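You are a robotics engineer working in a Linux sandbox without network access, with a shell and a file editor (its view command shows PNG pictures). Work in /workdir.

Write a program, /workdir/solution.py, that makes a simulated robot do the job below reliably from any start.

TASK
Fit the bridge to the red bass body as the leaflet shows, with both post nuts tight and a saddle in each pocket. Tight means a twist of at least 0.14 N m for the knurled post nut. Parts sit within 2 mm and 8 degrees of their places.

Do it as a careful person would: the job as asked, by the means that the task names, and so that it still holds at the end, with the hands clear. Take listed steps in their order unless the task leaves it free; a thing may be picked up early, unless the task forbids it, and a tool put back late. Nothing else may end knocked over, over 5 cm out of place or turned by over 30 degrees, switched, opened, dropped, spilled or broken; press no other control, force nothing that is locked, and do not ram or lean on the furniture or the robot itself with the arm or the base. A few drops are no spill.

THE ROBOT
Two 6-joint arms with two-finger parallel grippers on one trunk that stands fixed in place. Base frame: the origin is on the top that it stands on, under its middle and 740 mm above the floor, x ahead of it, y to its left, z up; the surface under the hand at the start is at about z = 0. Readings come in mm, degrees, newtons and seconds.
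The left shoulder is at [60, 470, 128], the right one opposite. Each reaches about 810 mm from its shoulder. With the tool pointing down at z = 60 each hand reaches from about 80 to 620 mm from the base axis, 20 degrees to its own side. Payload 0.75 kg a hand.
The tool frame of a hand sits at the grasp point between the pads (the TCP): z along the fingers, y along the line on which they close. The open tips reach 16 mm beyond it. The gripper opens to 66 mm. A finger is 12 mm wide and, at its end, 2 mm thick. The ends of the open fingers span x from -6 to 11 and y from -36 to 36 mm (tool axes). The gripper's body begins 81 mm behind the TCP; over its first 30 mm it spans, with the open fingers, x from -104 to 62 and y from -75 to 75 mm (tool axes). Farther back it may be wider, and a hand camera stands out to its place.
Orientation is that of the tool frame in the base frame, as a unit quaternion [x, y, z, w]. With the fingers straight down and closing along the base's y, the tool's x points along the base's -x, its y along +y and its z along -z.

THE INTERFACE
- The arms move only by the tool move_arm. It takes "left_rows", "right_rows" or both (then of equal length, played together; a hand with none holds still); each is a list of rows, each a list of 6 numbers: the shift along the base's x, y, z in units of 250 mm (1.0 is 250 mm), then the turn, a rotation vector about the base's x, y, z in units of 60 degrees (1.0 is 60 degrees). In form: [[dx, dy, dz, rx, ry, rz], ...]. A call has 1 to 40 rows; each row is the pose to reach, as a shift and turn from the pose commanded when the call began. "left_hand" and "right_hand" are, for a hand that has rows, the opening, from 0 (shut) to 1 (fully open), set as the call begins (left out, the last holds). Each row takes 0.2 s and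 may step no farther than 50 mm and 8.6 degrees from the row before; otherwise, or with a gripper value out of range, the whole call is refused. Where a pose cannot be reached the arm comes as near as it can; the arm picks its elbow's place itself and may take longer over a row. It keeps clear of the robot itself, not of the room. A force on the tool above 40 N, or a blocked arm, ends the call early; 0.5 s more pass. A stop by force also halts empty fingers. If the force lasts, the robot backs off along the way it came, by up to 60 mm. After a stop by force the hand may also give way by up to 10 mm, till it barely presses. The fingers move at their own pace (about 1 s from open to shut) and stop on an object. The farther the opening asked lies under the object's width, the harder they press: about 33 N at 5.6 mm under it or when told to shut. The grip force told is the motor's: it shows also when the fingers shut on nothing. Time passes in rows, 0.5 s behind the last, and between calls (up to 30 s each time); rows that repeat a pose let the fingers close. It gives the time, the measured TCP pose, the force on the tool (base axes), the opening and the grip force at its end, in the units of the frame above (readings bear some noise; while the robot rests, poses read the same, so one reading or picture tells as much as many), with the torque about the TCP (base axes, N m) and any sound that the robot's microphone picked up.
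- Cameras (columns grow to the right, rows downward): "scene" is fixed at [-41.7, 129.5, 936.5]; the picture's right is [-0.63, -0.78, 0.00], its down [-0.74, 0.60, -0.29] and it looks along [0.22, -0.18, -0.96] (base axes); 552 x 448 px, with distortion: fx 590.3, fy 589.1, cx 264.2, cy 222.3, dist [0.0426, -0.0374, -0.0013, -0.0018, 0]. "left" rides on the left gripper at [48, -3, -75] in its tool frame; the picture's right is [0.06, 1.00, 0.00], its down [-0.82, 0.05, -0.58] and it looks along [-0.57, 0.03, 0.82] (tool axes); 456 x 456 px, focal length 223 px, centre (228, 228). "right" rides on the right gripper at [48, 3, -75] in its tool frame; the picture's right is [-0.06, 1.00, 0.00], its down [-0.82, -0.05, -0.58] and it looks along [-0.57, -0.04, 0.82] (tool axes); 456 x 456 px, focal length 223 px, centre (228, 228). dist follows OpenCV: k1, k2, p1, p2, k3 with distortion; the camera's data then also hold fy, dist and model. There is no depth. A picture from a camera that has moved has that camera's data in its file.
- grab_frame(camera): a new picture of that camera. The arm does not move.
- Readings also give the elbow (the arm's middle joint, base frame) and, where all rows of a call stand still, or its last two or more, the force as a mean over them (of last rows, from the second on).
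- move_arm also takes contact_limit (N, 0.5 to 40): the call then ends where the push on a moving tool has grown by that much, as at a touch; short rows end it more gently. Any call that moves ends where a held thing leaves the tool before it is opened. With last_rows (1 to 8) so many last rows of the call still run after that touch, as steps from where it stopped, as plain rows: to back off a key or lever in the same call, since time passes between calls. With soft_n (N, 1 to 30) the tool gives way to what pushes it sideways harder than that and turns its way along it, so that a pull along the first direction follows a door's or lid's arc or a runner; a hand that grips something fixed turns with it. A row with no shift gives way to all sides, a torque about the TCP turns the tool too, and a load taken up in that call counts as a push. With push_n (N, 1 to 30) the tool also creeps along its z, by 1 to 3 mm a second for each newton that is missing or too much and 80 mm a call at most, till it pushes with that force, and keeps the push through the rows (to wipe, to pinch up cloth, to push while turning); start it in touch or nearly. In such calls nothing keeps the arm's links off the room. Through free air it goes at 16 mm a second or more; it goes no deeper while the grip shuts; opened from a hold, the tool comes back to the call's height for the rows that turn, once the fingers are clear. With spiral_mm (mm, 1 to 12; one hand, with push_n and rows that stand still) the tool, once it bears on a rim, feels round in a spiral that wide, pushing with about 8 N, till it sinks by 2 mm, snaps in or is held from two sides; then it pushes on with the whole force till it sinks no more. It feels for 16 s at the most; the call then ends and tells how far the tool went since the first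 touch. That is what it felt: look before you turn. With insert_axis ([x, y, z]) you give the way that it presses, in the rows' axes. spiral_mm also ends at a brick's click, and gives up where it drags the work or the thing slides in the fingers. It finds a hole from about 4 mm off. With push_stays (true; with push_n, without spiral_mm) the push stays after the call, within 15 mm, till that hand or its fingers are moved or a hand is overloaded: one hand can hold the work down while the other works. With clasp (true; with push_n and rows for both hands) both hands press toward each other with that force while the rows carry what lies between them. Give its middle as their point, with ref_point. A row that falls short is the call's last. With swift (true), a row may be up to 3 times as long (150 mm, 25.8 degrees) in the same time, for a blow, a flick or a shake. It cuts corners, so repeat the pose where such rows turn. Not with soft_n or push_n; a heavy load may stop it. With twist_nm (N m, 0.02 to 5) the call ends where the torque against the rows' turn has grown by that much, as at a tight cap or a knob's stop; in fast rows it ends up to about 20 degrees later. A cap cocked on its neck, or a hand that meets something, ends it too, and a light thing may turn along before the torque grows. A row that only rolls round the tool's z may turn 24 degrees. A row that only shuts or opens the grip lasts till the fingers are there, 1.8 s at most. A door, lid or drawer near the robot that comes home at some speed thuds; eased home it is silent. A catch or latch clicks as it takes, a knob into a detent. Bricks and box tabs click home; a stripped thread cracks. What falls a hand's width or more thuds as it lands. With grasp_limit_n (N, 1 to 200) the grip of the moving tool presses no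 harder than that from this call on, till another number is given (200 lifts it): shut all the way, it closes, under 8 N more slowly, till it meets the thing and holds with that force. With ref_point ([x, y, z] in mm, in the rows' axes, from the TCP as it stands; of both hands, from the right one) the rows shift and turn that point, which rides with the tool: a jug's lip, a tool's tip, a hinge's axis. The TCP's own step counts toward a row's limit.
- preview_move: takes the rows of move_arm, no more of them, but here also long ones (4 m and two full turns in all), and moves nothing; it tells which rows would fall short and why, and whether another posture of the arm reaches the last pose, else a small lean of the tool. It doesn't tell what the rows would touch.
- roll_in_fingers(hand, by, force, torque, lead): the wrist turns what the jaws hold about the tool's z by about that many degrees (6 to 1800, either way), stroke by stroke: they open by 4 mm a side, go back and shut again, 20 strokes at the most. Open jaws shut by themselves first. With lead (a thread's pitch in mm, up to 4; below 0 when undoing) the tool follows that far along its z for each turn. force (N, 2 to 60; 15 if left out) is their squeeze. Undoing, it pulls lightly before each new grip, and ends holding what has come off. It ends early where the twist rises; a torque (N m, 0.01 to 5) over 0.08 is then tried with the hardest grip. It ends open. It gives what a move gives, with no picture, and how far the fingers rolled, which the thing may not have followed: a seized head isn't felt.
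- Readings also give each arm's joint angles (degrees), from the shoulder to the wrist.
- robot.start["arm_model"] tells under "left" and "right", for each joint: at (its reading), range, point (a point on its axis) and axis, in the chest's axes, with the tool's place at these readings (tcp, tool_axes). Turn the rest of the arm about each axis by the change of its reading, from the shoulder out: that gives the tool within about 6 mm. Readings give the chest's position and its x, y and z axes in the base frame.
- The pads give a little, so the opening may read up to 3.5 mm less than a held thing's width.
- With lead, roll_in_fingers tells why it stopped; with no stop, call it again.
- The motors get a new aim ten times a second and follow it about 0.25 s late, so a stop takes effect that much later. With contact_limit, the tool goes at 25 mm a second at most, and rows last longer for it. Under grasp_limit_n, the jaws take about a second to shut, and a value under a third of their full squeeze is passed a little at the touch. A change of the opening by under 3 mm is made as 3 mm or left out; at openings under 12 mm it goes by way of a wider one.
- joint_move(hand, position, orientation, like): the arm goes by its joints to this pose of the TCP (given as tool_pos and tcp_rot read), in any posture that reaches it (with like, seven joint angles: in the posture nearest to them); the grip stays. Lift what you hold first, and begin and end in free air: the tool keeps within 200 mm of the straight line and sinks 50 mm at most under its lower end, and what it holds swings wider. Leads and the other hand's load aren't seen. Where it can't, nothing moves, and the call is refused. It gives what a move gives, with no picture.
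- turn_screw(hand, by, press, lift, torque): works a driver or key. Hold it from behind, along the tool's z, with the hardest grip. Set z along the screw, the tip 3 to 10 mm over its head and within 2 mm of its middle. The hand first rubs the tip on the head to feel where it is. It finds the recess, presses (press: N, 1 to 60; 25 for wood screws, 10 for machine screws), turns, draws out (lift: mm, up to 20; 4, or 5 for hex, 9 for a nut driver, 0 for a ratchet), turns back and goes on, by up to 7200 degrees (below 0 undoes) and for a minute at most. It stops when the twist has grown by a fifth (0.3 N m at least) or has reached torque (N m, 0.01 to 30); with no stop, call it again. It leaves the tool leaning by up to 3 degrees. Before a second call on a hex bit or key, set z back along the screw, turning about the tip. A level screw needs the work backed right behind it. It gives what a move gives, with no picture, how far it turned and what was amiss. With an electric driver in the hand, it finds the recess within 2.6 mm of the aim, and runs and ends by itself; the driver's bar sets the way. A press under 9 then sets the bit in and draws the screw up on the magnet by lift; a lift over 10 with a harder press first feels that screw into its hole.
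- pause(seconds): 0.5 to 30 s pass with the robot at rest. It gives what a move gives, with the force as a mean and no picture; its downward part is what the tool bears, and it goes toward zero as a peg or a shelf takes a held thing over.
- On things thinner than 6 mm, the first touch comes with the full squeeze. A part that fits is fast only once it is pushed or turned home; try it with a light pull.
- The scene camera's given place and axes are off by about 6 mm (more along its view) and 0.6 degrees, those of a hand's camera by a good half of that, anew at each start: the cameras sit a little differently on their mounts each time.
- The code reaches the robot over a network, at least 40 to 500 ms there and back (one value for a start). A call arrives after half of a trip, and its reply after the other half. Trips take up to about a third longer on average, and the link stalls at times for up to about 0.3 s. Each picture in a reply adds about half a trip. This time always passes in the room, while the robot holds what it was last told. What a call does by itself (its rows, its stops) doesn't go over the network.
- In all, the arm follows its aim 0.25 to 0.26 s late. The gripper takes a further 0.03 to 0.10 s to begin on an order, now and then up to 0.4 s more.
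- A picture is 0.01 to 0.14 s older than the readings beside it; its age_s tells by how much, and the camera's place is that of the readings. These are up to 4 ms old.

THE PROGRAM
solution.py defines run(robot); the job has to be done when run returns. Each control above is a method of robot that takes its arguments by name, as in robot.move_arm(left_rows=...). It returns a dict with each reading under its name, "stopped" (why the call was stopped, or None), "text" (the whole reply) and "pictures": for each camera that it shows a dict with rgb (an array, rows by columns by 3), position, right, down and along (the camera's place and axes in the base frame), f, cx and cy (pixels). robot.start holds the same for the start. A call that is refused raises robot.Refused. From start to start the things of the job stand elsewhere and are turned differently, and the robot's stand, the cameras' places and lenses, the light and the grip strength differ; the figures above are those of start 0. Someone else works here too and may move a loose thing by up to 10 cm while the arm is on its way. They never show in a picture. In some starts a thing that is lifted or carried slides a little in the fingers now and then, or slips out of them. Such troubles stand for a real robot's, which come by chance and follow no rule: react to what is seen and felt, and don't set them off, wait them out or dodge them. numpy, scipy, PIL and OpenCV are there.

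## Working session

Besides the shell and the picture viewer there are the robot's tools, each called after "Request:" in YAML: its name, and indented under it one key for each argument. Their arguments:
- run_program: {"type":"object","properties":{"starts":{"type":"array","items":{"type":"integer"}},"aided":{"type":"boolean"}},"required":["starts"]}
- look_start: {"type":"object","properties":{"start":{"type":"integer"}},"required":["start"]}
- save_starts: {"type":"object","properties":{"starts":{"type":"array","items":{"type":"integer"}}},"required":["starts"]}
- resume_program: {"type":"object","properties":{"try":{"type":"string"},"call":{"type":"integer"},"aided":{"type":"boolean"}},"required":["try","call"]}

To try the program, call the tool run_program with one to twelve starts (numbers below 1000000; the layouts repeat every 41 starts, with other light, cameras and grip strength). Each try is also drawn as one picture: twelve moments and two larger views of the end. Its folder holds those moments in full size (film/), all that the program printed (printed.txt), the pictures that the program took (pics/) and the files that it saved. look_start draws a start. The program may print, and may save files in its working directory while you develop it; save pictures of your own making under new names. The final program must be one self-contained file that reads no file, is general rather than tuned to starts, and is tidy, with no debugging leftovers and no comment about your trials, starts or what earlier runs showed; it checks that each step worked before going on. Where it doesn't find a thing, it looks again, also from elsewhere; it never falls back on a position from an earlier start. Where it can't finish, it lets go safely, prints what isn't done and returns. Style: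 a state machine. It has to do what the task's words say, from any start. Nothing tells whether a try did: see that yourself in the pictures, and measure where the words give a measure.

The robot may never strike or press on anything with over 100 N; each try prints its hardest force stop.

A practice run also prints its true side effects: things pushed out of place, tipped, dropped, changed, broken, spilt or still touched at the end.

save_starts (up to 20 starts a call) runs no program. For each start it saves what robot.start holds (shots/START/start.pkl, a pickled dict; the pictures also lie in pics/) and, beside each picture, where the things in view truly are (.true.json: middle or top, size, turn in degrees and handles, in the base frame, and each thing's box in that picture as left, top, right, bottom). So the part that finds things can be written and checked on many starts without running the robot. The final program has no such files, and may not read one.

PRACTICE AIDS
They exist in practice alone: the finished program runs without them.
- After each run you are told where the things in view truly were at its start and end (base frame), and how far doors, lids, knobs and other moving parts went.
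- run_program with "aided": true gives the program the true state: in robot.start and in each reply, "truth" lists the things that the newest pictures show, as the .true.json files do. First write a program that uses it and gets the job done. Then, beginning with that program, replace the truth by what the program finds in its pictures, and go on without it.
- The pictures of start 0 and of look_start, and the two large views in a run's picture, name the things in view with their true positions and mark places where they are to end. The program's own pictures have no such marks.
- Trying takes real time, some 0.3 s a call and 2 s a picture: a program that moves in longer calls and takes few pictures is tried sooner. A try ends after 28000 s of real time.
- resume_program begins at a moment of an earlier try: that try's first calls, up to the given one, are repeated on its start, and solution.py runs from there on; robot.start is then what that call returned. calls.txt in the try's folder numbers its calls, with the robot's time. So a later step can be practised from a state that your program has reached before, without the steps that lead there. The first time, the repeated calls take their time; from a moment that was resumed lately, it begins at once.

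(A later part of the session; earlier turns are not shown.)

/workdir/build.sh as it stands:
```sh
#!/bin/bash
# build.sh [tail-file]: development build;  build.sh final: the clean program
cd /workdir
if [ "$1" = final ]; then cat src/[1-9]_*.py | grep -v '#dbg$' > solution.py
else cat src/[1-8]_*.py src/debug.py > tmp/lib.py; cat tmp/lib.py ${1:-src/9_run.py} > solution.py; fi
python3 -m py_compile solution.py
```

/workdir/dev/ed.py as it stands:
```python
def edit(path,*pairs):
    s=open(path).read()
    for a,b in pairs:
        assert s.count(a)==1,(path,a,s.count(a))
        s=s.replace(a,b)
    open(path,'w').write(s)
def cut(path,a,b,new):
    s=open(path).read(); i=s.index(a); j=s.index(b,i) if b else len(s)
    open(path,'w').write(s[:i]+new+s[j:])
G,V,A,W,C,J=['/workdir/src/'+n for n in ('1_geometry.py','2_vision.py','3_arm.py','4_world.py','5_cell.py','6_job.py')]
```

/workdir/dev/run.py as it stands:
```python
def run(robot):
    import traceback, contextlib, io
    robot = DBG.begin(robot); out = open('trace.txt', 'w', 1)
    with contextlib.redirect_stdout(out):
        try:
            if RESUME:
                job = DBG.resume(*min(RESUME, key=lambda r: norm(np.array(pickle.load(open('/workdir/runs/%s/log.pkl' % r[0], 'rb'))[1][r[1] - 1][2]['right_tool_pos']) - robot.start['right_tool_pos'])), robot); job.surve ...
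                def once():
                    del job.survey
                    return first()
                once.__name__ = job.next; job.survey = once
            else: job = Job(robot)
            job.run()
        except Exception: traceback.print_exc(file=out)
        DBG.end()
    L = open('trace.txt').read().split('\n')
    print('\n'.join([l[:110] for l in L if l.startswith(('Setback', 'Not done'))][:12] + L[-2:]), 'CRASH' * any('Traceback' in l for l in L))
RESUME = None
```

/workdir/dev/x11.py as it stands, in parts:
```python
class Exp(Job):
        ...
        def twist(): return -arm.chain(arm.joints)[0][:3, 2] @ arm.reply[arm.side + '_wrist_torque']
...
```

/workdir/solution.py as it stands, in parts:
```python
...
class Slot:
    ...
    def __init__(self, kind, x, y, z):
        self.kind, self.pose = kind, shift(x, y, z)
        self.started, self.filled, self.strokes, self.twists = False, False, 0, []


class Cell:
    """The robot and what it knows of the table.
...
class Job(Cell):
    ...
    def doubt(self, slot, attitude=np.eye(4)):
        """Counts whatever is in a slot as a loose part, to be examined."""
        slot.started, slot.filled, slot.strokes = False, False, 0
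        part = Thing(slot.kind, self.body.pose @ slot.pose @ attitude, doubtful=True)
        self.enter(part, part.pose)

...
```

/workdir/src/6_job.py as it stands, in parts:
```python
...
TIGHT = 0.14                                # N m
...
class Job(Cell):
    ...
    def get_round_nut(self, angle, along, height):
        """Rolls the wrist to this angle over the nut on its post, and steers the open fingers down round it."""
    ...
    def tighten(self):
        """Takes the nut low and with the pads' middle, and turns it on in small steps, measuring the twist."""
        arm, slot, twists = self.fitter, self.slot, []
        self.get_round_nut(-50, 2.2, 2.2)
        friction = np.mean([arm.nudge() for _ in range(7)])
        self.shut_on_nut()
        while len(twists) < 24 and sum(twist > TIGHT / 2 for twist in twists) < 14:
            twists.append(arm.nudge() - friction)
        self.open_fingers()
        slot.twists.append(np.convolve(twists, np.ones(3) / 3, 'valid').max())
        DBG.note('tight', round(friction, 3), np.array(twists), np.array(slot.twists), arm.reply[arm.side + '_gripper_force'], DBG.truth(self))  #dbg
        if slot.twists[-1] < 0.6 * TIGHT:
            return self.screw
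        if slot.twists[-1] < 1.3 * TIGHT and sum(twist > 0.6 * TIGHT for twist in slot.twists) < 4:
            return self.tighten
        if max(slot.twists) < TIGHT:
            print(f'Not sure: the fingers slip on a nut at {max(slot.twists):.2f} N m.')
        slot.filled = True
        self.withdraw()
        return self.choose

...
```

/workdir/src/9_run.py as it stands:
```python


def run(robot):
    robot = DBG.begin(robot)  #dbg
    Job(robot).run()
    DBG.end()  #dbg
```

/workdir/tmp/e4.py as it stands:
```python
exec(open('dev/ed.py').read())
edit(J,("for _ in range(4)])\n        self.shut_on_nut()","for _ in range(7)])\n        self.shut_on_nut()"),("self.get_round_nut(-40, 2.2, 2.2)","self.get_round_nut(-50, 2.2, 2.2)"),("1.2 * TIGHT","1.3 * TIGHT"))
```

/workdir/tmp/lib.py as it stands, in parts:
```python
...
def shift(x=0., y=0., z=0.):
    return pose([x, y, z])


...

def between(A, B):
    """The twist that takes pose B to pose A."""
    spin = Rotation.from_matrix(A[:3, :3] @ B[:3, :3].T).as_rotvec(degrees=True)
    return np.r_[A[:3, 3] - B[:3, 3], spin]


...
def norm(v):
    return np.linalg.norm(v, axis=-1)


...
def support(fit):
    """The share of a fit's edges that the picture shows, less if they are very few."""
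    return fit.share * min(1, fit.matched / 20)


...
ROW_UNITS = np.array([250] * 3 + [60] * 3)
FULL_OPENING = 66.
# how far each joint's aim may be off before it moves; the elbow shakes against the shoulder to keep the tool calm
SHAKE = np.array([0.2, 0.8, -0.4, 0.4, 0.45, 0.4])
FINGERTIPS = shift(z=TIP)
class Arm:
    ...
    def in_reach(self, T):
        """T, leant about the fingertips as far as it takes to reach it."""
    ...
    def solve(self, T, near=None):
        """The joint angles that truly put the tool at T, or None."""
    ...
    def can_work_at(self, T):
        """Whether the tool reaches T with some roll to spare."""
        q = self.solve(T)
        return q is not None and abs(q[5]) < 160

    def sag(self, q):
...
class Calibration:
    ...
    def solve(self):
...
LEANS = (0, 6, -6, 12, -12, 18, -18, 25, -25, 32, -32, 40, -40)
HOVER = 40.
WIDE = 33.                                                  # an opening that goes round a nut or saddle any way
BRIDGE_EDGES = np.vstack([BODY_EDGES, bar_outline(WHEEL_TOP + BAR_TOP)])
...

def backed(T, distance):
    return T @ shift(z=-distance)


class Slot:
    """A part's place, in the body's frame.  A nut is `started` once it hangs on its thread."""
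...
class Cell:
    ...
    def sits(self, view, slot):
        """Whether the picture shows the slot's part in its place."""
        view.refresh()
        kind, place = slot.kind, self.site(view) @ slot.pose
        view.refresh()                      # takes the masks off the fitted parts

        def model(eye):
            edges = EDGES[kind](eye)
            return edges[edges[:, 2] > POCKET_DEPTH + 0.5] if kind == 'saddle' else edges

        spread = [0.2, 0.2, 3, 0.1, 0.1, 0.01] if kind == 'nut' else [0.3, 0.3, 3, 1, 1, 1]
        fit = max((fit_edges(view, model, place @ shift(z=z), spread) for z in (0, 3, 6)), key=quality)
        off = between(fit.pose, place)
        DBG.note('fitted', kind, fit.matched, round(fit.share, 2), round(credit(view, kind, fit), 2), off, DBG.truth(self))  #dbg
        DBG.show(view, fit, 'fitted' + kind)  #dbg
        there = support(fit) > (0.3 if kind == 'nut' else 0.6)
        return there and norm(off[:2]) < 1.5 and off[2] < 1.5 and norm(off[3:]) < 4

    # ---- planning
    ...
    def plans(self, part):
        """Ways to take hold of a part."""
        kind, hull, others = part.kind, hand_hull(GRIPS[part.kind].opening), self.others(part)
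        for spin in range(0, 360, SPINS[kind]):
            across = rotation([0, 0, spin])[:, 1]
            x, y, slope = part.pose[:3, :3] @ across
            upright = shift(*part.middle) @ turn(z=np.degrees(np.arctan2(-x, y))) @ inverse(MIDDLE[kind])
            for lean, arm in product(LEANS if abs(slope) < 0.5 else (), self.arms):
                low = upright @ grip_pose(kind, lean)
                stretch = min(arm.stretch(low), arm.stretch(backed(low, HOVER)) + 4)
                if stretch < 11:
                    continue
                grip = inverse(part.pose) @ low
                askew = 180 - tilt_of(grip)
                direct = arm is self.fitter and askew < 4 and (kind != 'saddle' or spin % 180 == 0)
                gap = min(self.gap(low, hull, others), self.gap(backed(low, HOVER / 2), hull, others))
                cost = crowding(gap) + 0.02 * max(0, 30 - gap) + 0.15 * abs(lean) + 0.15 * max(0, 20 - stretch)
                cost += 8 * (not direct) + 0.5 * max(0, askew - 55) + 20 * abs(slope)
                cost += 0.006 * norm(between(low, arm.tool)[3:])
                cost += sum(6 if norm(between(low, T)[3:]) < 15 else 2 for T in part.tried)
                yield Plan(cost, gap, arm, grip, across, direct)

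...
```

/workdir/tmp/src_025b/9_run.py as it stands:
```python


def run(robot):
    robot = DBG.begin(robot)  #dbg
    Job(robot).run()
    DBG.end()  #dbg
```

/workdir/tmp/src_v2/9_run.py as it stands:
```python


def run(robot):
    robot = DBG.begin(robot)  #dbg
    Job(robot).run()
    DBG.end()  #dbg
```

```bash
cd /workdir; grep -h "fitted nut" runs/04[045]*/trace.txt | sed "s/('TRUE.*//" | awk '{print $4,$5,$7,$8,$9,$10}' | tr -d '[]' | awk '{printf "%s/%s/z%s  ", $1,$2,$5}'; echo; sed -n '/^#307 == approach/,/^#327/p' runs/045_start6/trace.txt | cut -c1-170; sed -n '/^#676 == fit/,/^#722/p' runs/045_start24/trace.txt | cut -c1-250
```

```text
52/0.7/z-1.13  39/0.74/z-2.39  49/0.66/z-0.8  34/0.76/z-0.06  63/0.84/z-0.15  36/0.82/z-1.8  63/0.84/z0.86  55/0.73/z0.73  62/0.83/z0.1  38/0.86/z0.93  60/0.81/z0.03  20/0.8/z2.72  57/0.77/z-0.26  59/0.79/z-0.84  30/0.75/z2.49  51/0.68/z1.66  58/0.78/z-0.62  55/0.74/z-0.92  36/0.78/z1.79  52/0.7/z0.83  65/0.87/z-1.02  44/0.59/z1.45  63/0.85/z-0.83  60/0.81/z0.31  59/0.79/z0.11  35/0.81/z2.42  58/0.78/z-0.2  64/0.85/z-0.16  38/0.86/z-0.83  54/0.73/z0.65  40/0.82/z1.76  49/0.66/z-1.58  56/0.76/z-0.64  24/0.89/z0.64  49/0.66/z-1.81  24/0.73/z3.32  41/0.55/z-1.55  43/0.57/z0.61  33/0.72/z1.86  47/0.63/z0.95  62/0.83/z-0.65  39/0.81/z2.18  51/0.69/z1.03  50/0.67/z-0.96  32/0.74/z0.25  62/0.84/z0.2  29/0.76/z2.25  59/0.8/z-0.64  68/0.91/z-0.17  64/0.86/z0.91  34/0.46/z0.92  26/0.7/z1.98  39/0.53/z-0.78  61/0.82/z-0.24  32/0.8/z1.59  60/0.8/z-0.38  
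#307 == approach 4
#307 plan saddle right 6.3 True [304.43 -77.23  21.1    0.     0.     0.  ]
#309 measure saddle 87 0.76 0.76 [301.5  -77.9    0.18  -0.2    0.01 149.03] ('TRUE', [304.0, -74.0, 8.0], 59.0, 0)
#309 plan saddle left 10.6 False [304.68 -72.57  20.26  -6.18  10.92  58.81]
#312 measure saddle 91 0.79 0.79 [300.49 -76.63   0.97   0.18  -0.56 -32.38] ('TRUE', [331.0, -325.0, 32.0], -89.0, 0)
#312 plan saddle right 8.2 True [298.31 -75.3   22.07   0.     0.   147.62]
#315 measure saddle 86 0.96 0.96 [301.66 -77.98   0.94  -0.2   -0.3  147.35] ('TRUE', [304.0, -74.0, 8.0], 59.0, 0)
#315 plan saddle left 10.6 False [304.98 -72.77  21.02  -6.01  10.98  57.13]
#318 measure saddle 66 0.73 0.73 [300.42 -76.2    0.48  -0.    -0.29 146.67] ('TRUE', [331.0, -325.0, 32.0], -89.0, 0)
#318 plan saddle right 7.6 True [298.33 -74.85  21.58  -0.     0.   146.67]
#321 measure saddle 83 0.92 0.92 [301.41 -77.94   0.47   0.37  -0.23 147.72] ('TRUE', [304.0, -74.0, 8.0], 59.0, 0)
#321 plan saddle left 10.7 False [304.76 -72.72  20.55  -6.04  10.97  57.5 ]
#324 measure saddle 70 0.78 0.78 [300.4  -75.86  -0.62  -0.19  -0.58 150.05] ('TRUE', [331.0, -325.0, 32.0], -89.0, 0)
Setback: the saddle does not stay put
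#324 == recover 4
#326 == choose 4
#326 == approach 4
#326 plan saddle left 8.2 False [400.47  70.84  21.1    0.     0.    90.  ]
#328 measure saddle 92 0.8 0.8 [399.36  68.41   0.83   0.29  -0.13  79.94] ('TRUE', [358.0, -193.0, 60.0], 90.0, 0)
#328 plan saddle left 8.1 False [399.8   70.84  21.93   0.    -0.    79.94]
#328 == grasp 4
#330 measure saddle 82 0.91 0.91 [399.15  67.86   2.02   0.51  -0.5   78.66] 
#331   land [-0.58 -0.1   3.26 -0.17 -0.21 -0.13] [-3.2  4.2 -0.3]
#332   land [ 0.05  0.49  0.26 -0.15 -0.05  0.12] [ 2.7 -3.1  0.1]
#333 measure saddle 77 0.86 0.86 [399.29  68.06   1.39   0.47  -0.26  78.25] 
#333 grasp off [-0.18  0.38  0.89 -0.15 -0.05  0.53]
#336 in hand 38 0.86 0.86 change [-0.72  0.22  1.59  0.19  0.33  0.08] at [ 1.55  0.22 23.58] width 10.8
#336 == set_down 4
#336 spot 1.0 [340.   0.  90.]
#338 in hand 37 0.86 0.86 change [ 0.   -0.07 -0.09 -0.16 -0.28  0.04] at [ 1.55  0.15 23.49] width 10.8
#344 == choose 4
#344 == approach 4
#344 plan saddle right 0.5 True [340.78   1.59  21.1    0.    -0.    89.93]
#347 measure saddle 71 0.79 0.79 [341.92  -3.27   1.63   0.07  -0.41  91.3 ] ('TRUE', [344.0, 1.0, 8.0], -180.0, 0)
#347 plan saddle right 0.1 True [341.83  -0.81  22.73   0.     0.    91.3 ]
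#347 == grasp 4
#349 measure saddle 69 0.77 0.77 [342.22  -3.32   2.11   0.23  -0.73  90.28] 
#350   land [-0.73 -0.87 -3.53  0.31 -0.03  0.18] [ 1.2  1.4 -0.4]
#351   land [ 0.32 -0.15  0.04 -0.1   0.06  0.15] [-1.3 -1.7 -0.9]
#352 measure saddle 83 0.92 0.92 [341.85  -2.86   1.13   0.41  -0.96  90.26] 
#352 grasp off [-0.15  0.21  1.01 -0.1   0.06  0.16]
#355 in hand 33 0.73 0.73 change [-0.2   0.07  0.48  0.   -0.35  0.03] at [ 2.14  0.07 22.6 ] width 10.8
#355 == fit_saddle 4
#357 in hand 44 0.98 0.98 change [-0.19 -0.14  1.12  0.05  1.44 -0.41] at [ 1.95 -0.07 23.72] width 10.8
#357 site 139 0.82 [-0.17 -0.28 -0.24  0.25 -0.06 -0.04]
#357 part from place [ 2.2   1.1  20.72 -0.67  1.18  0.46] ('TRUE', [340.0, -190.0, 83.0], 91.0, 1)
#359   land [ 0.49 -1.07  1.34  0.18  0.37  0.14] [ 1.8  1.  -0.8]
#360   land [-0.22  0.08 -0.5  -0.17  0.04 -0.19] [-0.9 -0.4 -2.1]
#361 in hand 43 0.96 0.96 change [-0.07 -0.13  0.08 -0.18  0.01  0.32] at [ 1.88 -0.2  23.8 ] width 10.8
#361 site 133 0.84 [ 0.05  0.03 -0.02  0.28 -0.06  0.01]
#361 part from place [-0.23 -0.29  6.93 -0.01 -0.04 -0.58] ('TRUE', [337.0, -192.0, 70.0], 90.0, 1)
#362 pressed [ 0.   0.  -0.5] [0.43 0.17 1.33] [-0.6  0.  -0.2]
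#363 in hand 37 0.82 0.82 change [-0.83  0.04  0.71  0.06 -1.44 -0.02] at [ 1.04 -0.16 24.51] width 10.8
#363 off seat [1.27 0.22 0.64] ('TRUE', [338.0, -192.0, 64.0], 91.0, 2)
#363 == inspect 4
#366 site 181 0.79 [-0.25  0.43  0.57  0.44 -0.03  0.09]
#366 fitted saddle 66 0.94 0.94 [ 0.14 -0.07 -0.76  0.4   0.05  0.44] ('TRUE', [339.0, -192.0, 60.0], 91.0, 0)
#366 == choose 4
#366 == approach 5
#366 plan saddle left 12.3 False [ 62.21 -87.33  18.37   0.    25.     0.  ]
#369 measure saddle 112 0.97 0.97 [ 52.   -86.67  -0.37   0.44   0.63  98.67] ('TRUE', [331.0, -325.0, 32.0], -89.0, 0)
#369 plan saddle right 13.0 False [ 52.46 -89.11  20.96  21.49 -18.46  96.93]
#372 measure saddle 81 0.9 0.9 [ 53.43 -88.59   0.29   0.94   0.01  99.23] ('TRUE', [56.0, -86.0, 8.0], 10.0, 0)
#372 plan saddle right 12.3 False [ 53.91 -91.12  21.61  21.61 -18.38  97.48]
#372 == grasp 5
#374 measure saddle 78 0.87 0.87 [ 53.44 -88.76   0.76   1.45  -0.35  99.32] 
#375   land [ 0.2   0.21 -0.01  0.14  0.14 -0.23] [ 0.  -1.8 -0.3]
#376 measure saddle 81 0.9 0.9 [ 53.88 -88.72   1.12   1.53  -0.42  99.37] 
#376 grasp off [ 0.08 -0.23 -0.36  0.11  0.14 -0.28]
#379 in hand 43 1.0 1.0 change [ 0.14 -0.2   0.34 -0.12 -1.29 -0.22] at [ 6.96 -0.2  20.38] width 10.8
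#379 == set_down 5
#379 spot 0.5 [ 100. -100.   90.]
#381 in hand 44 1.0 1.0 change [-0.43  0.08  1.1  -0.09  0.35 -0.54] at [ 6.52 -0.11 21.49] width 10.8
#385 == choose 5
#385 == approach 5
#385 plan saddle left 8.2 False [102.79 -99.19  21.1    0.     0.    -0.  ]
#388 measure saddle 82 0.91 0.91 [ 99.03 -98.87   1.71  -0.28  -0.12  90.4 ] ('TRUE', [331.0, -325.0, 32.0], -89.0, 0)
#388 plan saddle left 8.3 False [101.5  -98.84  22.81   0.     0.     0.4 ]
#388 == grasp 5
#390 measure saddle 77 0.86 0.86 [ 98.62 -98.57   2.28  -0.4   -0.22  90.04] 
#391   land [0.94 0.24 0.69 0.31 0.16 0.08] [-1.1  9.3 -1. ]
#392   land [ 0.44 -0.33 -3.21  0.31  0.05 -0.04] [ 1.  -7.1 -0.1]
#393   land [-0.77  0.23 -0.21  0.08 -0.18  0.19] [ 0.1 -2.6 -0.1]
#394 measure saddle 81 0.9 0.9 [ 98.88 -98.6    1.3   -0.14  -0.07  89.79] 
#394 grasp off [-1.04  0.19  0.76  0.08 -0.18  0.45]
#397 in hand 22 0.65 0.65 change [-0.41 -0.    0.16  0.01 -1.17 -0.01] at [ 0.95 -0.   22.03] width 12.7
#397 == set_down 5
#397 spot 0.4 [120. -60.  90.]
#399 in hand 33 0.97 0.97 change [-0.59 -0.    1.69 -0.    0.58  0.  ] at [ 0.36 -0.   23.73] width 12.7
#403 == choose 5
#403 == approach 5
#403 plan saddle right 0.8 True [119.08 -57.24  21.1   -0.     0.    89.89]
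#406 measure saddle 73 0.81 0.81 [119.16 -62.28   0.58   0.07  -0.4   91.2 ] ('TRUE', [122.0, -59.0, 8.0], 1.0, 0)
#406 plan saddle right 0.4 True [119.08 -59.82  21.68   0.    -0.    91.2 ]
#406 == grasp 5
#408 measure saddle 80 0.89 0.89 [119.06 -62.02   0.81   0.39  -0.76  90.22] 
#409   land [ 0.51  0.43  1.52 -0.3   0.09 -0.27] [-0.1 -0.9  0.3]
#410   land [ 0.36  0.52  0.3  -0.13 -0.09 -0.19] [-0.6 -2.6 -1.2]
#411 measure saddle 77 0.86 0.86 [119.07 -62.02   0.63   0.29  -1.03  91.11] 
#411 grasp off [ 0.36  0.55  0.48 -0.13 -0.09 -1.08]
#414 in hand 44 0.92 0.92 change [-0.16  0.05  0.58 -0.03 -0.91 -0.06] at [ 2.63  0.05 22.17] width 10.8
#414 == fit_saddle 5
#416 in hand 44 0.92 0.92 change [-0.22 -0.21  1.15  0.04  2.02 -0.38] at [ 2.41 -0.16 23.31] width 10.8
#416 site 130 0.8 [ 0.18 -0.47 -0.41  0.27  0.09 -0.09]
#416 part from place [ 0.93  0.31 20.63 -0.71  1.94  0.06] ('TRUE', [320.0, -189.0, 84.0], -89.0, 1)
#418   land [-0.54 -0.15  0.93  0.05  0.07 -0.02] [-0.5 -1.5 -2.1]
#419 in hand 48 1.0 0.5 change [ 0.09 -0.04  0.05 -0.13  0.45  0.07] at [ 2.51 -0.2  23.36] width 10.8
#419 site 112 0.84 [ 0.03  0.08 -0.17  0.23  0.12 -0.  ]
#419 part from place [-0.81  0.02  8.52  0.23  0.34 -0.05] ('TRUE', [318.0, -190.0, 72.0], -89.0, 1)
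#420 pressed [ 0.   0.  -0.5] [0.09 0.2  0.56] [ 0.2  0.2 -0.4]
#421 in hand 42 0.91 0.91 change [-0.74  0.04  0.3  -0.16 -1.94  0.12] at [ 1.77 -0.16 23.66] width 10.8
#421 off seat [0.84 0.24 0.28] ('TRUE', [319.0, -189.0, 64.0], -89.0, 2)
#421 == inspect 5
#424 site 178 0.78 [-0.26  0.45  0.39  0.43 -0.09  0.09]
#424 fitted saddle 65 0.93 0.93 [ 0.15 -0.03 -0.79  0.41  0.28  0.  ] ('TRUE', [320.0, -190.0, 60.0], -90.0, 0)
#424 == choose 5
#424 == examine 6
#431 judge [(0.77, 0, 0, 7), (0.76, 0, 0, 8), (0.76, 0, 0, 8), (0.75, 0, 0, 7), (0.7, 89, -89, 7), (0.7, 89, -89, 7), (0.63, 90, 0, 6), (0.62, 90, -89, 6), (0.62, 90, 0, 
#431 == approach 6
#431 plan saddle left 13.9 False [ 302.12  -77.03   22.4   -18.91  -10.8  -119.37]
#434 measure saddle 97 0.84 0.84 [299.53 -77.02   0.19   0.21   0.28 -33.74] ('TRUE', [331.0, -325.0, 32.0], -89.0, 0)
#434 plan saddle right 10.4 True [297.48 -75.67  21.29  -0.     0.   146.26]
#437 measure saddle 81 0.9 0.9 [301.48 -77.68   0.22   0.23   0.61 -32.88] ('TRUE', [304.0, -74.0, 8.0], 59.0, 0)
#437 plan saddle right 13.7 True [299.44 -76.37  21.32  -0.     0.   147.12]
#437 == grasp 6
#439 measure saddle 82 0.91 0.91 [301.07 -77.54  -0.52   0.16   0.75 -33.3 ] 
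#440   land [ 0.52  0.18  0.47 -0.07  0.2   0.01] [-1.3 -0.5 -0.7]
#441 measure saddle 87 0.97 0.97 [301.43 -77.91   0.5    0.31   0.71 -31.78] 
#441 grasp off [ 1.02  0.35 -0.55 -0.08  0.2  -1.51]
#444 in hand 47 0.98 0.98 change [-0.38 -0.03  1.5  -0.18  0.95  0.03] at [ 3.13 -0.03 22.04] width 10.8
#444 == fit_saddle 6
#446 in hand 49 0.91 0.41 change [-0.12 -0.12  1.73  0.06 -0.68 -0.54] at [ 3.01 -0.16 23.77] width 10.8
#446 site 127 0.82 [-0.13  0.05  0.06  0.34  0.22  0.02]
#446 part from place [   1.61    0.72   19.08    1.75   -0.06 -179.51] ('TRUE', [301.0, -187.0, 82.0], -89.0, 2)
#448   land [-1.38  0.4  -1.16 -0.29 -0.04 -0.07] [ 0.9  1.2 -1.9]
#449   land [ 0.26  0.31  0.12 -0.08  0.06  0.15] [-2.3 -1.7 -1.5]
#450 in hand 44 0.85 0.35 change [ 0.3  -0.1  -0.36  0.13  0.41 -0.03] at [ 3.31 -0.26 23.41] width 10.8
#450 site 97 0.84 [-0.04 -0.45 -0.08  0.31  0.2  -0.06]
#450 part from place [   0.09   -0.06    8.07   -1.23    0.69 -179.75] ('TRUE', [300.0, -188.0, 71.0], -89.0, 1)
#451 pressed [ 0.   0.  -0.5] [0.31 0.31 0.6 ] [-2.2 -2.1 -0.8]
#452 in hand 42 0.81 0.31 change [-0.76  0.05  0.18 -0.4  -2.03  0.33] at [ 2.55 -0.21 23.59] width 10.8
#452 off seat [1.07 0.36 0.42] ('TRUE', [300.0, -187.0, 64.0], -90.0, 1)
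#452 == inspect 6
#455 site 180 0.83 [ 0.01  0.66  0.4   0.74  0.16 -0.13]
#455 fitted saddle 63 0.9 0.9 [-0.16 -0.02 -1.    0.15 -0.62 -0.2 ] ('TRUE', [300.0, -188.0, 60.0], -90.0, 0)
#455 == choose 6
#455 == review 
#457 site 205 0.8 [ 0.58  0.16 -0.17  0.47 -0.17  0.09]
#457 fitted nut 34 0.46 0.46 [-0.04 -0.19  0.92  0.   -0.   -0.  ] ('TRUE', [358.0, -193.0, 60.0], 90.0, 0)
#457 site 206 0.81 [ 0.01 -0.01 -0.04  0.45 -0.19  0.  ]
#457 fitted nut 26 0.7 0.7 [-0.03 -0.26  1.98  0.   -0.   -0.  ] ('TRUE', [358.0, -193.0, 60.0], 90.0, 0)
#457 site 204 0.8 [ 0.01 -0.   -0.03  0.45 -0.2  -0.01]
#457 fitted saddle 68 0.97 0.97 [ 0.17  0.04 -1.84  0.17  0.25 -0.46] ('TRUE', [358.0, -193.0, 60.0], 90.0, 0)
#457 site 205 0.81 [ 0.01  0.01 -0.    0.45 -0.2  -0.  ]
#457 fitted saddle 66 0.94 0.94 [ 0.35 -0.01 -3.42 -0.09  0.79  0.03] ('TRUE', [358.0, -193.0, 60.0], 90.0, 0)
#457 site 205 0.81 [ 0.   -0.02  0.01  0.44 -0.18  0.  ]
#457 fitted saddle 69 0.99 0.99 [-0.05  0.06  0.21 -0.08 -0.63  0.7 ] ('TRUE', [358.0, -193.0, 60.0], 90.0, 0)
#457 site 205 0.81 [ 0.    0.01  0.02  0.45 -0.2   0.01]
#457 fitted saddle 58 0.83 0.83 [ 0.36  0.21  2.71 -0.43  0.92 -1.26] ('TRUE', [358.0, -193.0, 60.0], 90.0, 0)
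#459 site 182 0.87 [-0.33 -0.25 -0.08  0.57  0.09 -0.08]
#459 fitted nut 39 0.53 0.53 [ 0.   -0.27 -0.78  0.01  0.    0.  ] ('TRUE', [279.0, -192.0, 62.0], -138.0, 0)
#459 site 180 0.87 [-0.02 -0.   -0.04  0.58  0.07  0.02]
#459 fitted saddle 68 0.97 0.97 [-0.01 -0.04 -1.24  0.03  0.54 -0.36] ('TRUE', [279.0, -192.0, 62.0], -138.0, 0)
#459 == finish 6
calls 460 real s 1267 cpu 49
#676 == fit_saddle 5
   #677 move_arm {} stopped: stopped in row 10 (right hand): the held thing left the tool; the commanded pose is now the measured one | 
Setback: the right arm: stopped in row 10 (right hand): the held thing left the tool; the commanded pose is now the measured one
#677 == recover 5
#680 == retrace 5
#684 rummage saddle 115 0.88 [ 353.91 -185.31   44.66   25.35  113.8   113.47]
#684 == choose 5
#684 == examine 5
#691 site 116 0.85 [-0.12  0.21  0.04 -0.2  -0.11 -0.45]
#691 site 114 1.0 [-0.43 -0.45  0.04 -0.   -0.09  0.14]
#691 site 234 0.96 [ 0.64  0.11 -0.19 -0.26 -0.18  0.33]
#691 judge [(0.85, 91, 0, 44), (0.85, 90, 0, 44), (0.84, 91, 0, 44), (0.83, 91, 0, 44), (0.65, 89, -89, 44), (0.65, 89, -89, 44), (0.64, 89, -89, 44), (0.53, 153, 0, 46), (0.52, 153, 0, 46)] [ 353.54 -186.27   44.8    27.21  113.09  110.57] ('TRUE', 
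#691 == approach 5
#691 plan saddle right 22.2 False [ 362.   -170.04   53.37  -21.77   35.9    59.81]
Setback: a pose is out of reach
#691 == recover 5
#693 == choose 5
#693 == examine 5
#700 site 121 0.88 [-0.23  0.11  0.05 -0.04 -0.27 -0.34]
#700 site 128 1.0 [-0.07 -0.49  0.22 -0.24 -0.37  0.2 ]
#700 site 145 0.99 [ 0.49  0.53 -0.34 -0.12 -0.25  0.11]
#700 judge [(0.93, 91, 0, 45), (0.92, 90, 0, 45), (0.92, 90, 0, 45), (0.91, 91, 0, 45), (0.64, 89, -89, 44), (0.62, 89, -89, 44), (0.58, 154, 0, 46), (0.54, 153, 0, 46), (0.52, 153, -2, 48)] [ 353.45 -186.36   45.47   26.99  113.94  110.65] ('TRUE', 
#700 == approach 5
#700 plan saddle right 23.4 False [ 361.74 -170.05   53.99  -21.98   35.82   60.38]
Setback: a pose is out of reach
#700 == recover 5
#702 == choose 5
#702 == examine 5
#709 site 138 0.88 [-0.29  0.43 -0.13  0.22 -0.18 -0.39]
#709 site 113 0.98 [ 0.21 -0.02  0.46 -0.08 -0.35  0.33]
#709 site 103 1.0 [-0.04 -0.34 -0.8  -0.15 -0.16 -0.17]
#709 judge [(0.84, 90, 0, 45), (0.83, 91, 0, 45), (0.83, 90, 0, 45), (0.82, 90, 0, 45), (0.66, 89, -89, 45), (0.65, 89, -89, 46), (0.65, 90, -89, 46), (0.6, 153, 0, 45), (0.58, 154, 0, 45)] [ 353.53 -185.83   45.2    27.75  112.43  111.71] ('TRUE', [
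#709 == pluck 5
#709 roomiest -4.0 [-18.28  58.98  57.64   0.     0.   -15.  ]
#711   land [ 0.53 -0.39  1.68  0.04 -0.08 -0.21] [0.8 0.8 0.1]
#712   land [ 0.7  -0.86  0.49  0.12 -0.16 -0.08] [ 2.   1.8 -0.5]
#712 pluck off [ 0.7  -0.86  0.49  0.12 -0.16 -0.08] ('TRUE', [357.0, -181.0, 46.0], -47.0, 90)
#715 in hand 35 0.73 0.23 change [-0.76  0.01  1.13  0.07 -3.4  -0.03] at [ 1.74  0.01 20.23] width 14.0
#715 == set_down 5
#715 spot 0.9 [ 360. -100.    0.]
#717 in hand 28 0.56 0.06 change [-0.29 -0.16  0.23  0.13 -1.31 -0.48] at [ 1.44 -0.15 20.46] width 14.0
#721 == choose 5
#721 == examine 5
#728 judge [(0.77, 90, 0, 3), (0.74, 90, 0, 4), (0.73, 90, 0, 3), (0.7, 89, -89, 4), (0.68, 88, -89, 4), (0.62, 89, -89, 4), (0.61, 153, -1, 5), (0.56, 153, -2, 6), (0.51, 153, 1, 6)] [ 358.31 -107.13    3.35   -0.21  127.26  126.27] ('TRUE', [358.0,
#728 == approach 5
#728 plan saddle left 14.8 False [358.41 -94.2   16.52 -31.44 -31.22 -86.39]
#731 measure saddle 90 1.0 1.0 [ 357.29 -109.63    4.55   -0.01  127.    126.65] ('TRUE', [380.0, -375.0, 32.0], -89.0, 0)
#731 plan saddle left 14.2 False [357.39 -96.7   17.75 -31.45 -31.21 -86.42]
#731 == grasp 5
#733 measure saddle 90 1.0 1.0 [ 357.5  -109.09    5.22   -0.29  127.    127.33] 
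#734   land [-0.09 -1.09  0.51  0.32  0.08  0.08] [ 0.5 -0.9 -1. ]
#735   land [ 0.43  0.01  0.72  0.21 -0.04  0.03] [-2.   3.5  0.2]
#736 measure saddle 90 1.0 1.0 [ 357.42 -109.4     5.28    0.2   126.83  127.  ] 
#736 grasp off [ 0.15  0.04  0.87  0.51 -0.04  0.39]
#739 in hand 42 1.0 1.0 change [-0.38 -0.04  0.75  0.02  0.41 -0.05] at [-1.67 -0.04 20.04] width 13.0
#739 == set_down 5
#739 spot 1.3 [358.81 -60.    89.77]
#741 in hand 42 1.0 1.0 change [ 0.31 -0.02 -0.11 -0.02  1.58  0.06] at [-1.36 -0.06 19.93] width 13.0
#745 == choose 5
#745 == examine 5
#753 judge [(0.85, 1, 1, 5), (0.85, 0, 0, 5), (0.84, 0, 0, 5), (0.83, 0, 0, 5), (0.7, 88, -89, 5), (0.69, 90, 0, 4), (0.67, 89, 0, 4), (0.67, 89, -89, 5), (0.62, 89, -89, 4)] [359.1  -58.17  -1.86   0.35  -1.36  89.68] ('TRUE', [359.0, -60.0, 8.0], 0
#753 == approach 5
#753 plan saddle right 0.4 True [359.01 -60.8   19.24   0.     0.   -90.32]
#755 measure saddle 90 1.0 1.0 [359.06 -58.99  -1.64  -0.01  -0.84  90.05] ('TRUE', [359.0, -60.0, 8.0], 0.0, 0)
#755 plan saddle right 0.2 True [358.99 -61.56  19.46  -0.    -0.   -89.95]
#755 == grasp 5
#757 measure saddle 90 1.0 1.0 [359.26 -58.71  -1.1   -0.31  -0.65  90.27] 
#758   land [-0.44 -0.38  0.76 -0.01 -0.21 -0.05] [ 3.2  3.3 -0.4]
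#759 measure saddle 84 0.93 0.93 [359.12 -58.67  -0.98  -0.26  -0.69  90.44] 
#759 grasp off [-0.4  -0.51  0.65 -0.01 -0.21 -0.21]
#762 in hand 42 1.0 1.0 change [-0.31 -0.12  0.51  0.13 -0.57 -0.37] at [ 1.78 -0.12 22.27] width 10.9
#762 == fit_saddle 5
#764 in hand 36 0.86 0.86 change [ 0.07 -0.12  0.06  0.12  0.5  -0.  ] at [ 1.85 -0.24 22.33] width 10.9
#764 site 130 0.94 [ 0.1  -0.04  0.28 -0.12  0.2   0.14]
#764 part from place [  -1.07    0.56   18.47   -2.34   -1.3  -179.84] ('TRUE', [367.0, -239.0, 80.0], 91.0, 1)
#766   land [-0.32 -0.39  0.54  0.06 -0.15  0.05] [0.7 0.5 0.9]
#767 in hand 41 0.98 0.98 change [ 0.07 -0.01 -0.04  0.04  0.22  0.15] at [ 1.92 -0.25 22.29] width 10.9
#767 site 115 0.9 [-0.01 -0.03  0.03 -0.25  0.13 -0.02]
#767 part from place [ -0.41   0.34   8.05   1.09   0.56 179.93] ('TRUE', [368.0, -239.0, 70.0], 91.0, 0)
#768 pressed [ 0.   0.  -0.5] [0.33 0.04 0.01] [ 0.3  0.  -1. ]
#769 in hand 34 0.87 0.87 change [-1.17  0.04  0.77  0.09 -2.9   0.03] at [ 0.74 -0.21 23.06] width 10.9
#769 off seat [ 1.5   0.1  -0.76] ('TRUE', [368.0, -240.0, 62.0], 90.0, 1)
#769 == inspect 5
#772 site 188 0.89 [-0.03  0.25  0.   -0.02  0.14  0.05]
#772 fitted saddle 69 0.99 0.99 [-0.    0.01 -0.69 -0.46 -0.29  0.56] ('TRUE', [368.0, -240.0, 60.0], 91.0, 0)
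#772 == choose 5
#772 == approach 6
#772 plan saddle right 13.0 False [508.64  -0.94  20.92   0.   -32.     0.  ]
#774 measure saddle 106 0.92 0.92 [515.62   0.12  -1.87   0.35  -0.61  84.87] ('TRUE', [514.0, -2.0, 8.0], -8.0, 0)
#774 plan saddle left 13.2 False [511.48   0.42  19.05  -1.43 -31.98  -4.99]
#777 measure saddle 81 0.9 0.9 [513.94  -0.93  -1.01   0.05  -0.61  82.91] ('TRUE', [380.0, -375.0, 32.0], -89.0, 0)
#777 plan saddle left 13.0 False [509.79  -0.47  19.91  -1.98 -31.96  -6.91]
#777 == grasp 6
#779 measure saddle 80 0.89 0.89 [513.85  -0.91  -0.56  -0.01  -0.6   82.49] 
#780   land [-0.63 -0.27 -0.93  0.38 -0.32 -0.13] [-4.5  6.9 -0.3]
#781 measure saddle 75 0.83 0.83 [513.97  -0.78  -0.57  -0.2   -0.5   83.39] 
#781 grasp off [-0.71 -0.18 -0.87 -0.09 -0.32 -0.89]
#784 in hand 24 0.63 0.63 change [ 0.53 -0.05  0.37  0.27  0.77 -0.52] at [ 7.25 -0.05 19.49] width 13.0
#784 == set_down 6
#784 spot 1.0 [400. -40.  90.]
#786 in hand 25 0.5 0.0 change [ 3.77 -0.29  0.55 -0.29 -0.72  0.21] at [11.03 -0.34 20.04] width 13.0
#792 == choose 6
#792 == examine 6
#800 judge [(0.83, 0, 0, 6), (0.82, 0, 0, 6), (0.82, 0, 0, 6), (0.81, 0, 0, 6), (0.66, 90, -1, 4), (0.66, 90, -1, 4), (0.63, 153, 0, 7), (0.63, 153, 0, 7), (0.62, 89, -89, 4)] [402.16 -41.04  -0.87  -0.25   0.03  89.91] ('TRUE', [402.0, -43.0, 8.0], 
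#800 == approach 6
#800 plan saddle right 0.2 True [402.14 -43.52  20.23  -0.     0.   -90.09]
#802 measure saddle 90 1.0 1.0 [402.02 -41.66  -1.04  -0.45   0.12  89.75] ('TRUE', [402.0, -43.0, 8.0], 0.0, 0)
#802 plan saddle right 0.1 True [401.98 -44.12  20.06   0.     0.   -90.24]
#802 == grasp 6
#804 measure saddle 90 1.0 1.0 [402.27 -41.16  -0.82  -0.42   0.22  90.3 ] 
#805   land [-0.45 -1.18  3.87  0.32 -0.31  0.03] [-3.5 -4.3 -0.5]
#806   land [ 0.45 -0.06 -1.54  0.06  0.09 -0.15] [-0.3  0.3 -0.2]
#807   land [-0.85 -0.47  0.59  0.07 -0.23 -0.14] [4.9 4.3 1.8]
#808 measure saddle 84 0.93 0.93 [402.12 -41.33  -0.74  -0.39   0.2   89.87] 
#808 grasp off [-1.02 -0.65  0.51  0.07 -0.23  0.29]
#811 in hand 38 1.0 1.0 change [-0.19 -0.18  0.48  0.02  0.2  -0.47] at [ 1.16 -0.18 22.1 ] width 10.9
#811 == fit_saddle 6
#813 in hand 37 0.92 0.92 change [ 0.17  0.    0.67  0.02  1.2  -0.01] at [ 1.33 -0.17 22.76] width 10.9
#813 site 105 0.87 [-0.15 -0.29 -0.04 -0.09  0.1  -0.11]
#813 part from place [  -1.08   -0.61   18.62   -3.33   -1.33 -179.57] ('TRUE', [348.0, -238.0, 80.0], 91.0, 2)
#815   land [ 0.11 -0.08 -0.14  0.19 -0.18  0.05] [ 0.  -1.4 -1.2]
#816 in hand 37 0.9 0.9 change [ 0.   -0.12  0.28 -0.17  0.46  0.19] at [ 1.33 -0.29 23.04] width 10.9
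#816 site 93 0.92 [ 0.14 -0.21 -0.15 -0.24  0.12  0.  ]
#816 part from place [ -0.17   0.1    7.22   1.34  -0.03 179.73] ('TRUE', [349.0, -238.0, 69.0], 90.0, 0)
#817 pressed [ 0.   0.  -0.5] [ 0.07 -0.26 -0.76] [-1.1 -0.1 -0.5]
#818 in hand 29 0.69 0.69 change [ 1.24  0.05 -1.41 -0.07  2.01  0.48] at [ 2.57 -0.24 21.63] width 10.9
#818 off seat [-1.19 -0.21  0.63] ('TRUE', [349.0, -238.0, 61.0], 91.0, 0)
#818 == inspect 6
#821 site 163 0.9 [ 0.35  0.38 -0.04  0.09 -0.17  0.09]
#821 fitted saddle 67 0.96 0.96 [ 0.05  0.12 -1.21  0.62 -0.24 -0.65] ('TRUE', [349.0, -238.0, 60.0], 90.0, 0)
#821 == choose 6
#821 == review 
#823 site 238 0.93 [-0.56 -0.2   0.43  0.06  0.08  0.15]
#823 fitted nut 62 0.83 0.83 [ 0.06  0.11 -0.65 -0.    0.    0.  ] ('TRUE', [406.0, -243.0, 60.0], 91.0, 0)
#823 site 239 0.93 [0.   0.01 0.02 0.06 0.07 0.  ]
#823 fitted nut 39 0.81 0.81 [-0.05 -0.35  2.18  0.    0.    0.  ] ('TRUE', [406.0, -243.0, 60.0], 91.0, 0)
#823 site 239 0.93 [-0.    0.    0.01  0.07  0.08 -0.  ]
#823 fitted saddle 70 1.0 1.0 [-0.02  0.06 -1.48 -0.84  0.07  0.43] ('TRUE', [406.0, -243.0, 60.0], 91.0, 0)
#823 site 238 0.92 [-0.01  0.    0.01  0.07  0.08  0.  ]
#823 fitted saddle 69 0.99 0.99 [ 0.04  0.07 -2.3  -0.34  0.29  0.04] ('TRUE', [406.0, -243.0, 60.0], 91.0, 0)
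#823 site 237 0.92 [ 0.01  0.   -0.    0.07  0.07 -0.  ]
#823 fitted saddle 70 1.0 1.0 [-0.23  0.1  -0.89 -0.14 -0.56  0.84] ('TRUE', [406.0, -243.0, 60.0], 91.0, 0)
#823 site 238 0.92 [-0.01  0.    0.01  0.07  0.07  0.  ]
#823 fitted saddle 65 0.93 0.93 [ 0.03  0.2   0.81 -0.03  0.22 -0.58] ('TRUE', [406.0, -243.0, 60.0], 91.0, 0)
#825 site 200 0.98 [-0.37  0.52  0.2   0.17  0.25 -0.23]
#825 fitted nut 51 0.69 0.69 [ 0.01 -0.39  1.03  0.01  0.    0.  ] ('TRUE', [349.0, -238.0, 60.0], 90.0, 0)
#825 == finish 6
calls 826 real s 2056 cpu 88
```

```bash
cd /workdir; python3 - <<'E'
exec(open('dev/ed.py').read())
edit(G,('''def between(A, B):''','''def backed(T, distance):
    return T @ shift(z=-distance)


def between(A, B):'''))
edit(C,('''def backed(T, distance):
    return T @ shift(z=-distance)


''',''),('HOVER = 40.\n',''),
('''                cost += 0.006 * norm(between(low, arm.tool)[3:])
''','''                way = between(backed(low, HOVER), arm.tool)
                cost += 0.006 * norm(way[3:]) + 4 * (norm(way[:3]) > 20)
'''),
('''        there = support(fit) > (0.3 if kind == 'nut' else 0.6)
        return there and norm(off[:2]) < 1.5 and off[2] < 1.5 and norm(off[3:]) < 4
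''','''        least_support, most_rise = (0.3, 3.5) if kind == 'nut' else (0.6, 1.5)
        return support(fit) > least_support and norm(off[:2]) < 1.5 and off[2] < most_rise and norm(off[3:]) < 4
'''))
edit(A,('FULL_OPENING = 66.\n','FULL_OPENING = 66.\nHOVER = 40.                                 # how far the tool stands back before and after its work\n'),
('''        """Whether the tool reaches T with some roll to spare."""
        q = self.solve(T)
        return q is not None and abs(q[5]) < 160
''','''        """Whether the tool reaches T with some roll to spare, and can back away from there."""
        q = self.solve(T)
        return q is not None and abs(q[5]) < 160 and self.solve(self.in_reach(backed(T, HOVER)), q) is not None
'''))
edit(J,('''        """Takes the nut low and with the pads' middle, and turns it on in small steps, measuring the twist."""
        arm, slot, twists = self.fitter, self.slot, []
        self.get_round_nut(-50, 2.2, 2.2)
''','''        """Takes the nut low and with the pads' middle, and turns it on in small steps, measuring the twist.

        The fingers slip in the end; the nearer that is to the twist wanted, the more often they go at it again.
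        """
        arm, slot, twists = self.fitter, self.slot, []
        self.get_round_nut(-110 + 47 * ((len(slot.twists) + 1) % 4), 2.2, 2.2)
'''),('''        if slot.twists[-1] < 0.6 * TIGHT:
            return self.screw
        if slot.twists[-1] < 1.3 * TIGHT and sum(twist > 0.6 * TIGHT for twist in slot.twists) < 4:
            return self.tighten
        if max(slot.twists) < TIGHT:
''','''        shares = np.array(slot.twists) / TIGHT
        if shares[-1] < 0.6 and (shares > 0.6).sum() < 2:
            return self.screw
        if (shares > 1.4).sum() < 1 and (shares > 1.2).sum() < 2 and (shares > 1).sum() < 5 and len(shares) < 14:
            return self.tighten
        if shares.max() < 1:
'''))
E
./build.sh dev/run.py; sed -n '/def tighten/,/def review/p' src/6_job.py
```

```text
    def tighten(self):
        """Takes the nut low and with the pads' middle, and turns it on in small steps, measuring the twist.

        The fingers slip in the end; the nearer that is to the twist wanted, the more often they go at it again.
        """
        arm, slot, twists = self.fitter, self.slot, []
        self.get_round_nut(-110 + 47 * ((len(slot.twists) + 1) % 4), 2.2, 2.2)
        friction = np.mean([arm.nudge() for _ in range(7)])
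        self.shut_on_nut()
        while len(twists) < 24 and sum(twist > TIGHT / 2 for twist in twists) < 14:
            twists.append(arm.nudge() - friction)
        self.open_fingers()
        slot.twists.append(np.convolve(twists, np.ones(3) / 3, 'valid').max())
        DBG.note('tight', round(friction, 3), np.array(twists), np.array(slot.twists), arm.reply[arm.side + '_gripper_force'], DBG.truth(self))  #dbg
        shares = np.array(slot.twists) / TIGHT
        if shares[-1] < 0.6 and (shares > 0.6).sum() < 2:
            return self.screw
        if (shares > 1.4).sum() < 1 and (shares > 1.2).sum() < 2 and (shares > 1).sum() < 5 and len(shares) < 14:
            return self.tighten
        if shares.max() < 1:
            print(f'Not sure: the fingers slip on a nut at {max(slot.twists):.2f} N m.')
        slot.filled = True
        self.withdraw()
        return self.choose

    # ---- ending, and setbacks

    def review(self):
```

```bash
cd /workdir; python3 - <<'E'
exec(open('dev/ed.py').read())
edit(J,("        slot.started, slot.filled, slot.strokes = False, False, 0\n","        slot.reset()\n"))
edit(C,('''        self.kind, self.pose = kind, shift(x, y, z)
        self.started,''','''        self.kind, self.pose = kind, shift(x, y, z)
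        self.reset()

    def reset(self):
        self.started,'''))
E
./build.sh final; awk 'length>120 {print FILENAME":"FNR": "$0}' src/[1-9]_*.py | grep -v '#dbg$'; wc solution.py
```

```text
src/2_vision.py:131:     (123, -265), (107, -170), (116, -130), (142, -85), (152, -51), (152, -15), (142, 17), (116, 51), (85, 71), (36, 85)]])
src/2_vision.py:450:         flat = [search_edges(view, kind, [resting(kind, turn(z=yaw_of(spot) + yaw) @ rest, x, y, level) for yaw in yaws],
src/3_arm.py:119:         elbow, wrist, tool = (np.cross(axes, point - pivots)[:, 2] / -1000 for point in (pivots[2], pivots[4], T[:3, 3]))
src/6_job.py:319:         arm.land(self.over(seat, ENTRY[self.slot.kind] + 3.5 + scatter), [0.8, 0.8, 1.5 + scatter, 0.4, 0.4, 0.6], tries)
 1849 11247 92199 solution.py
```

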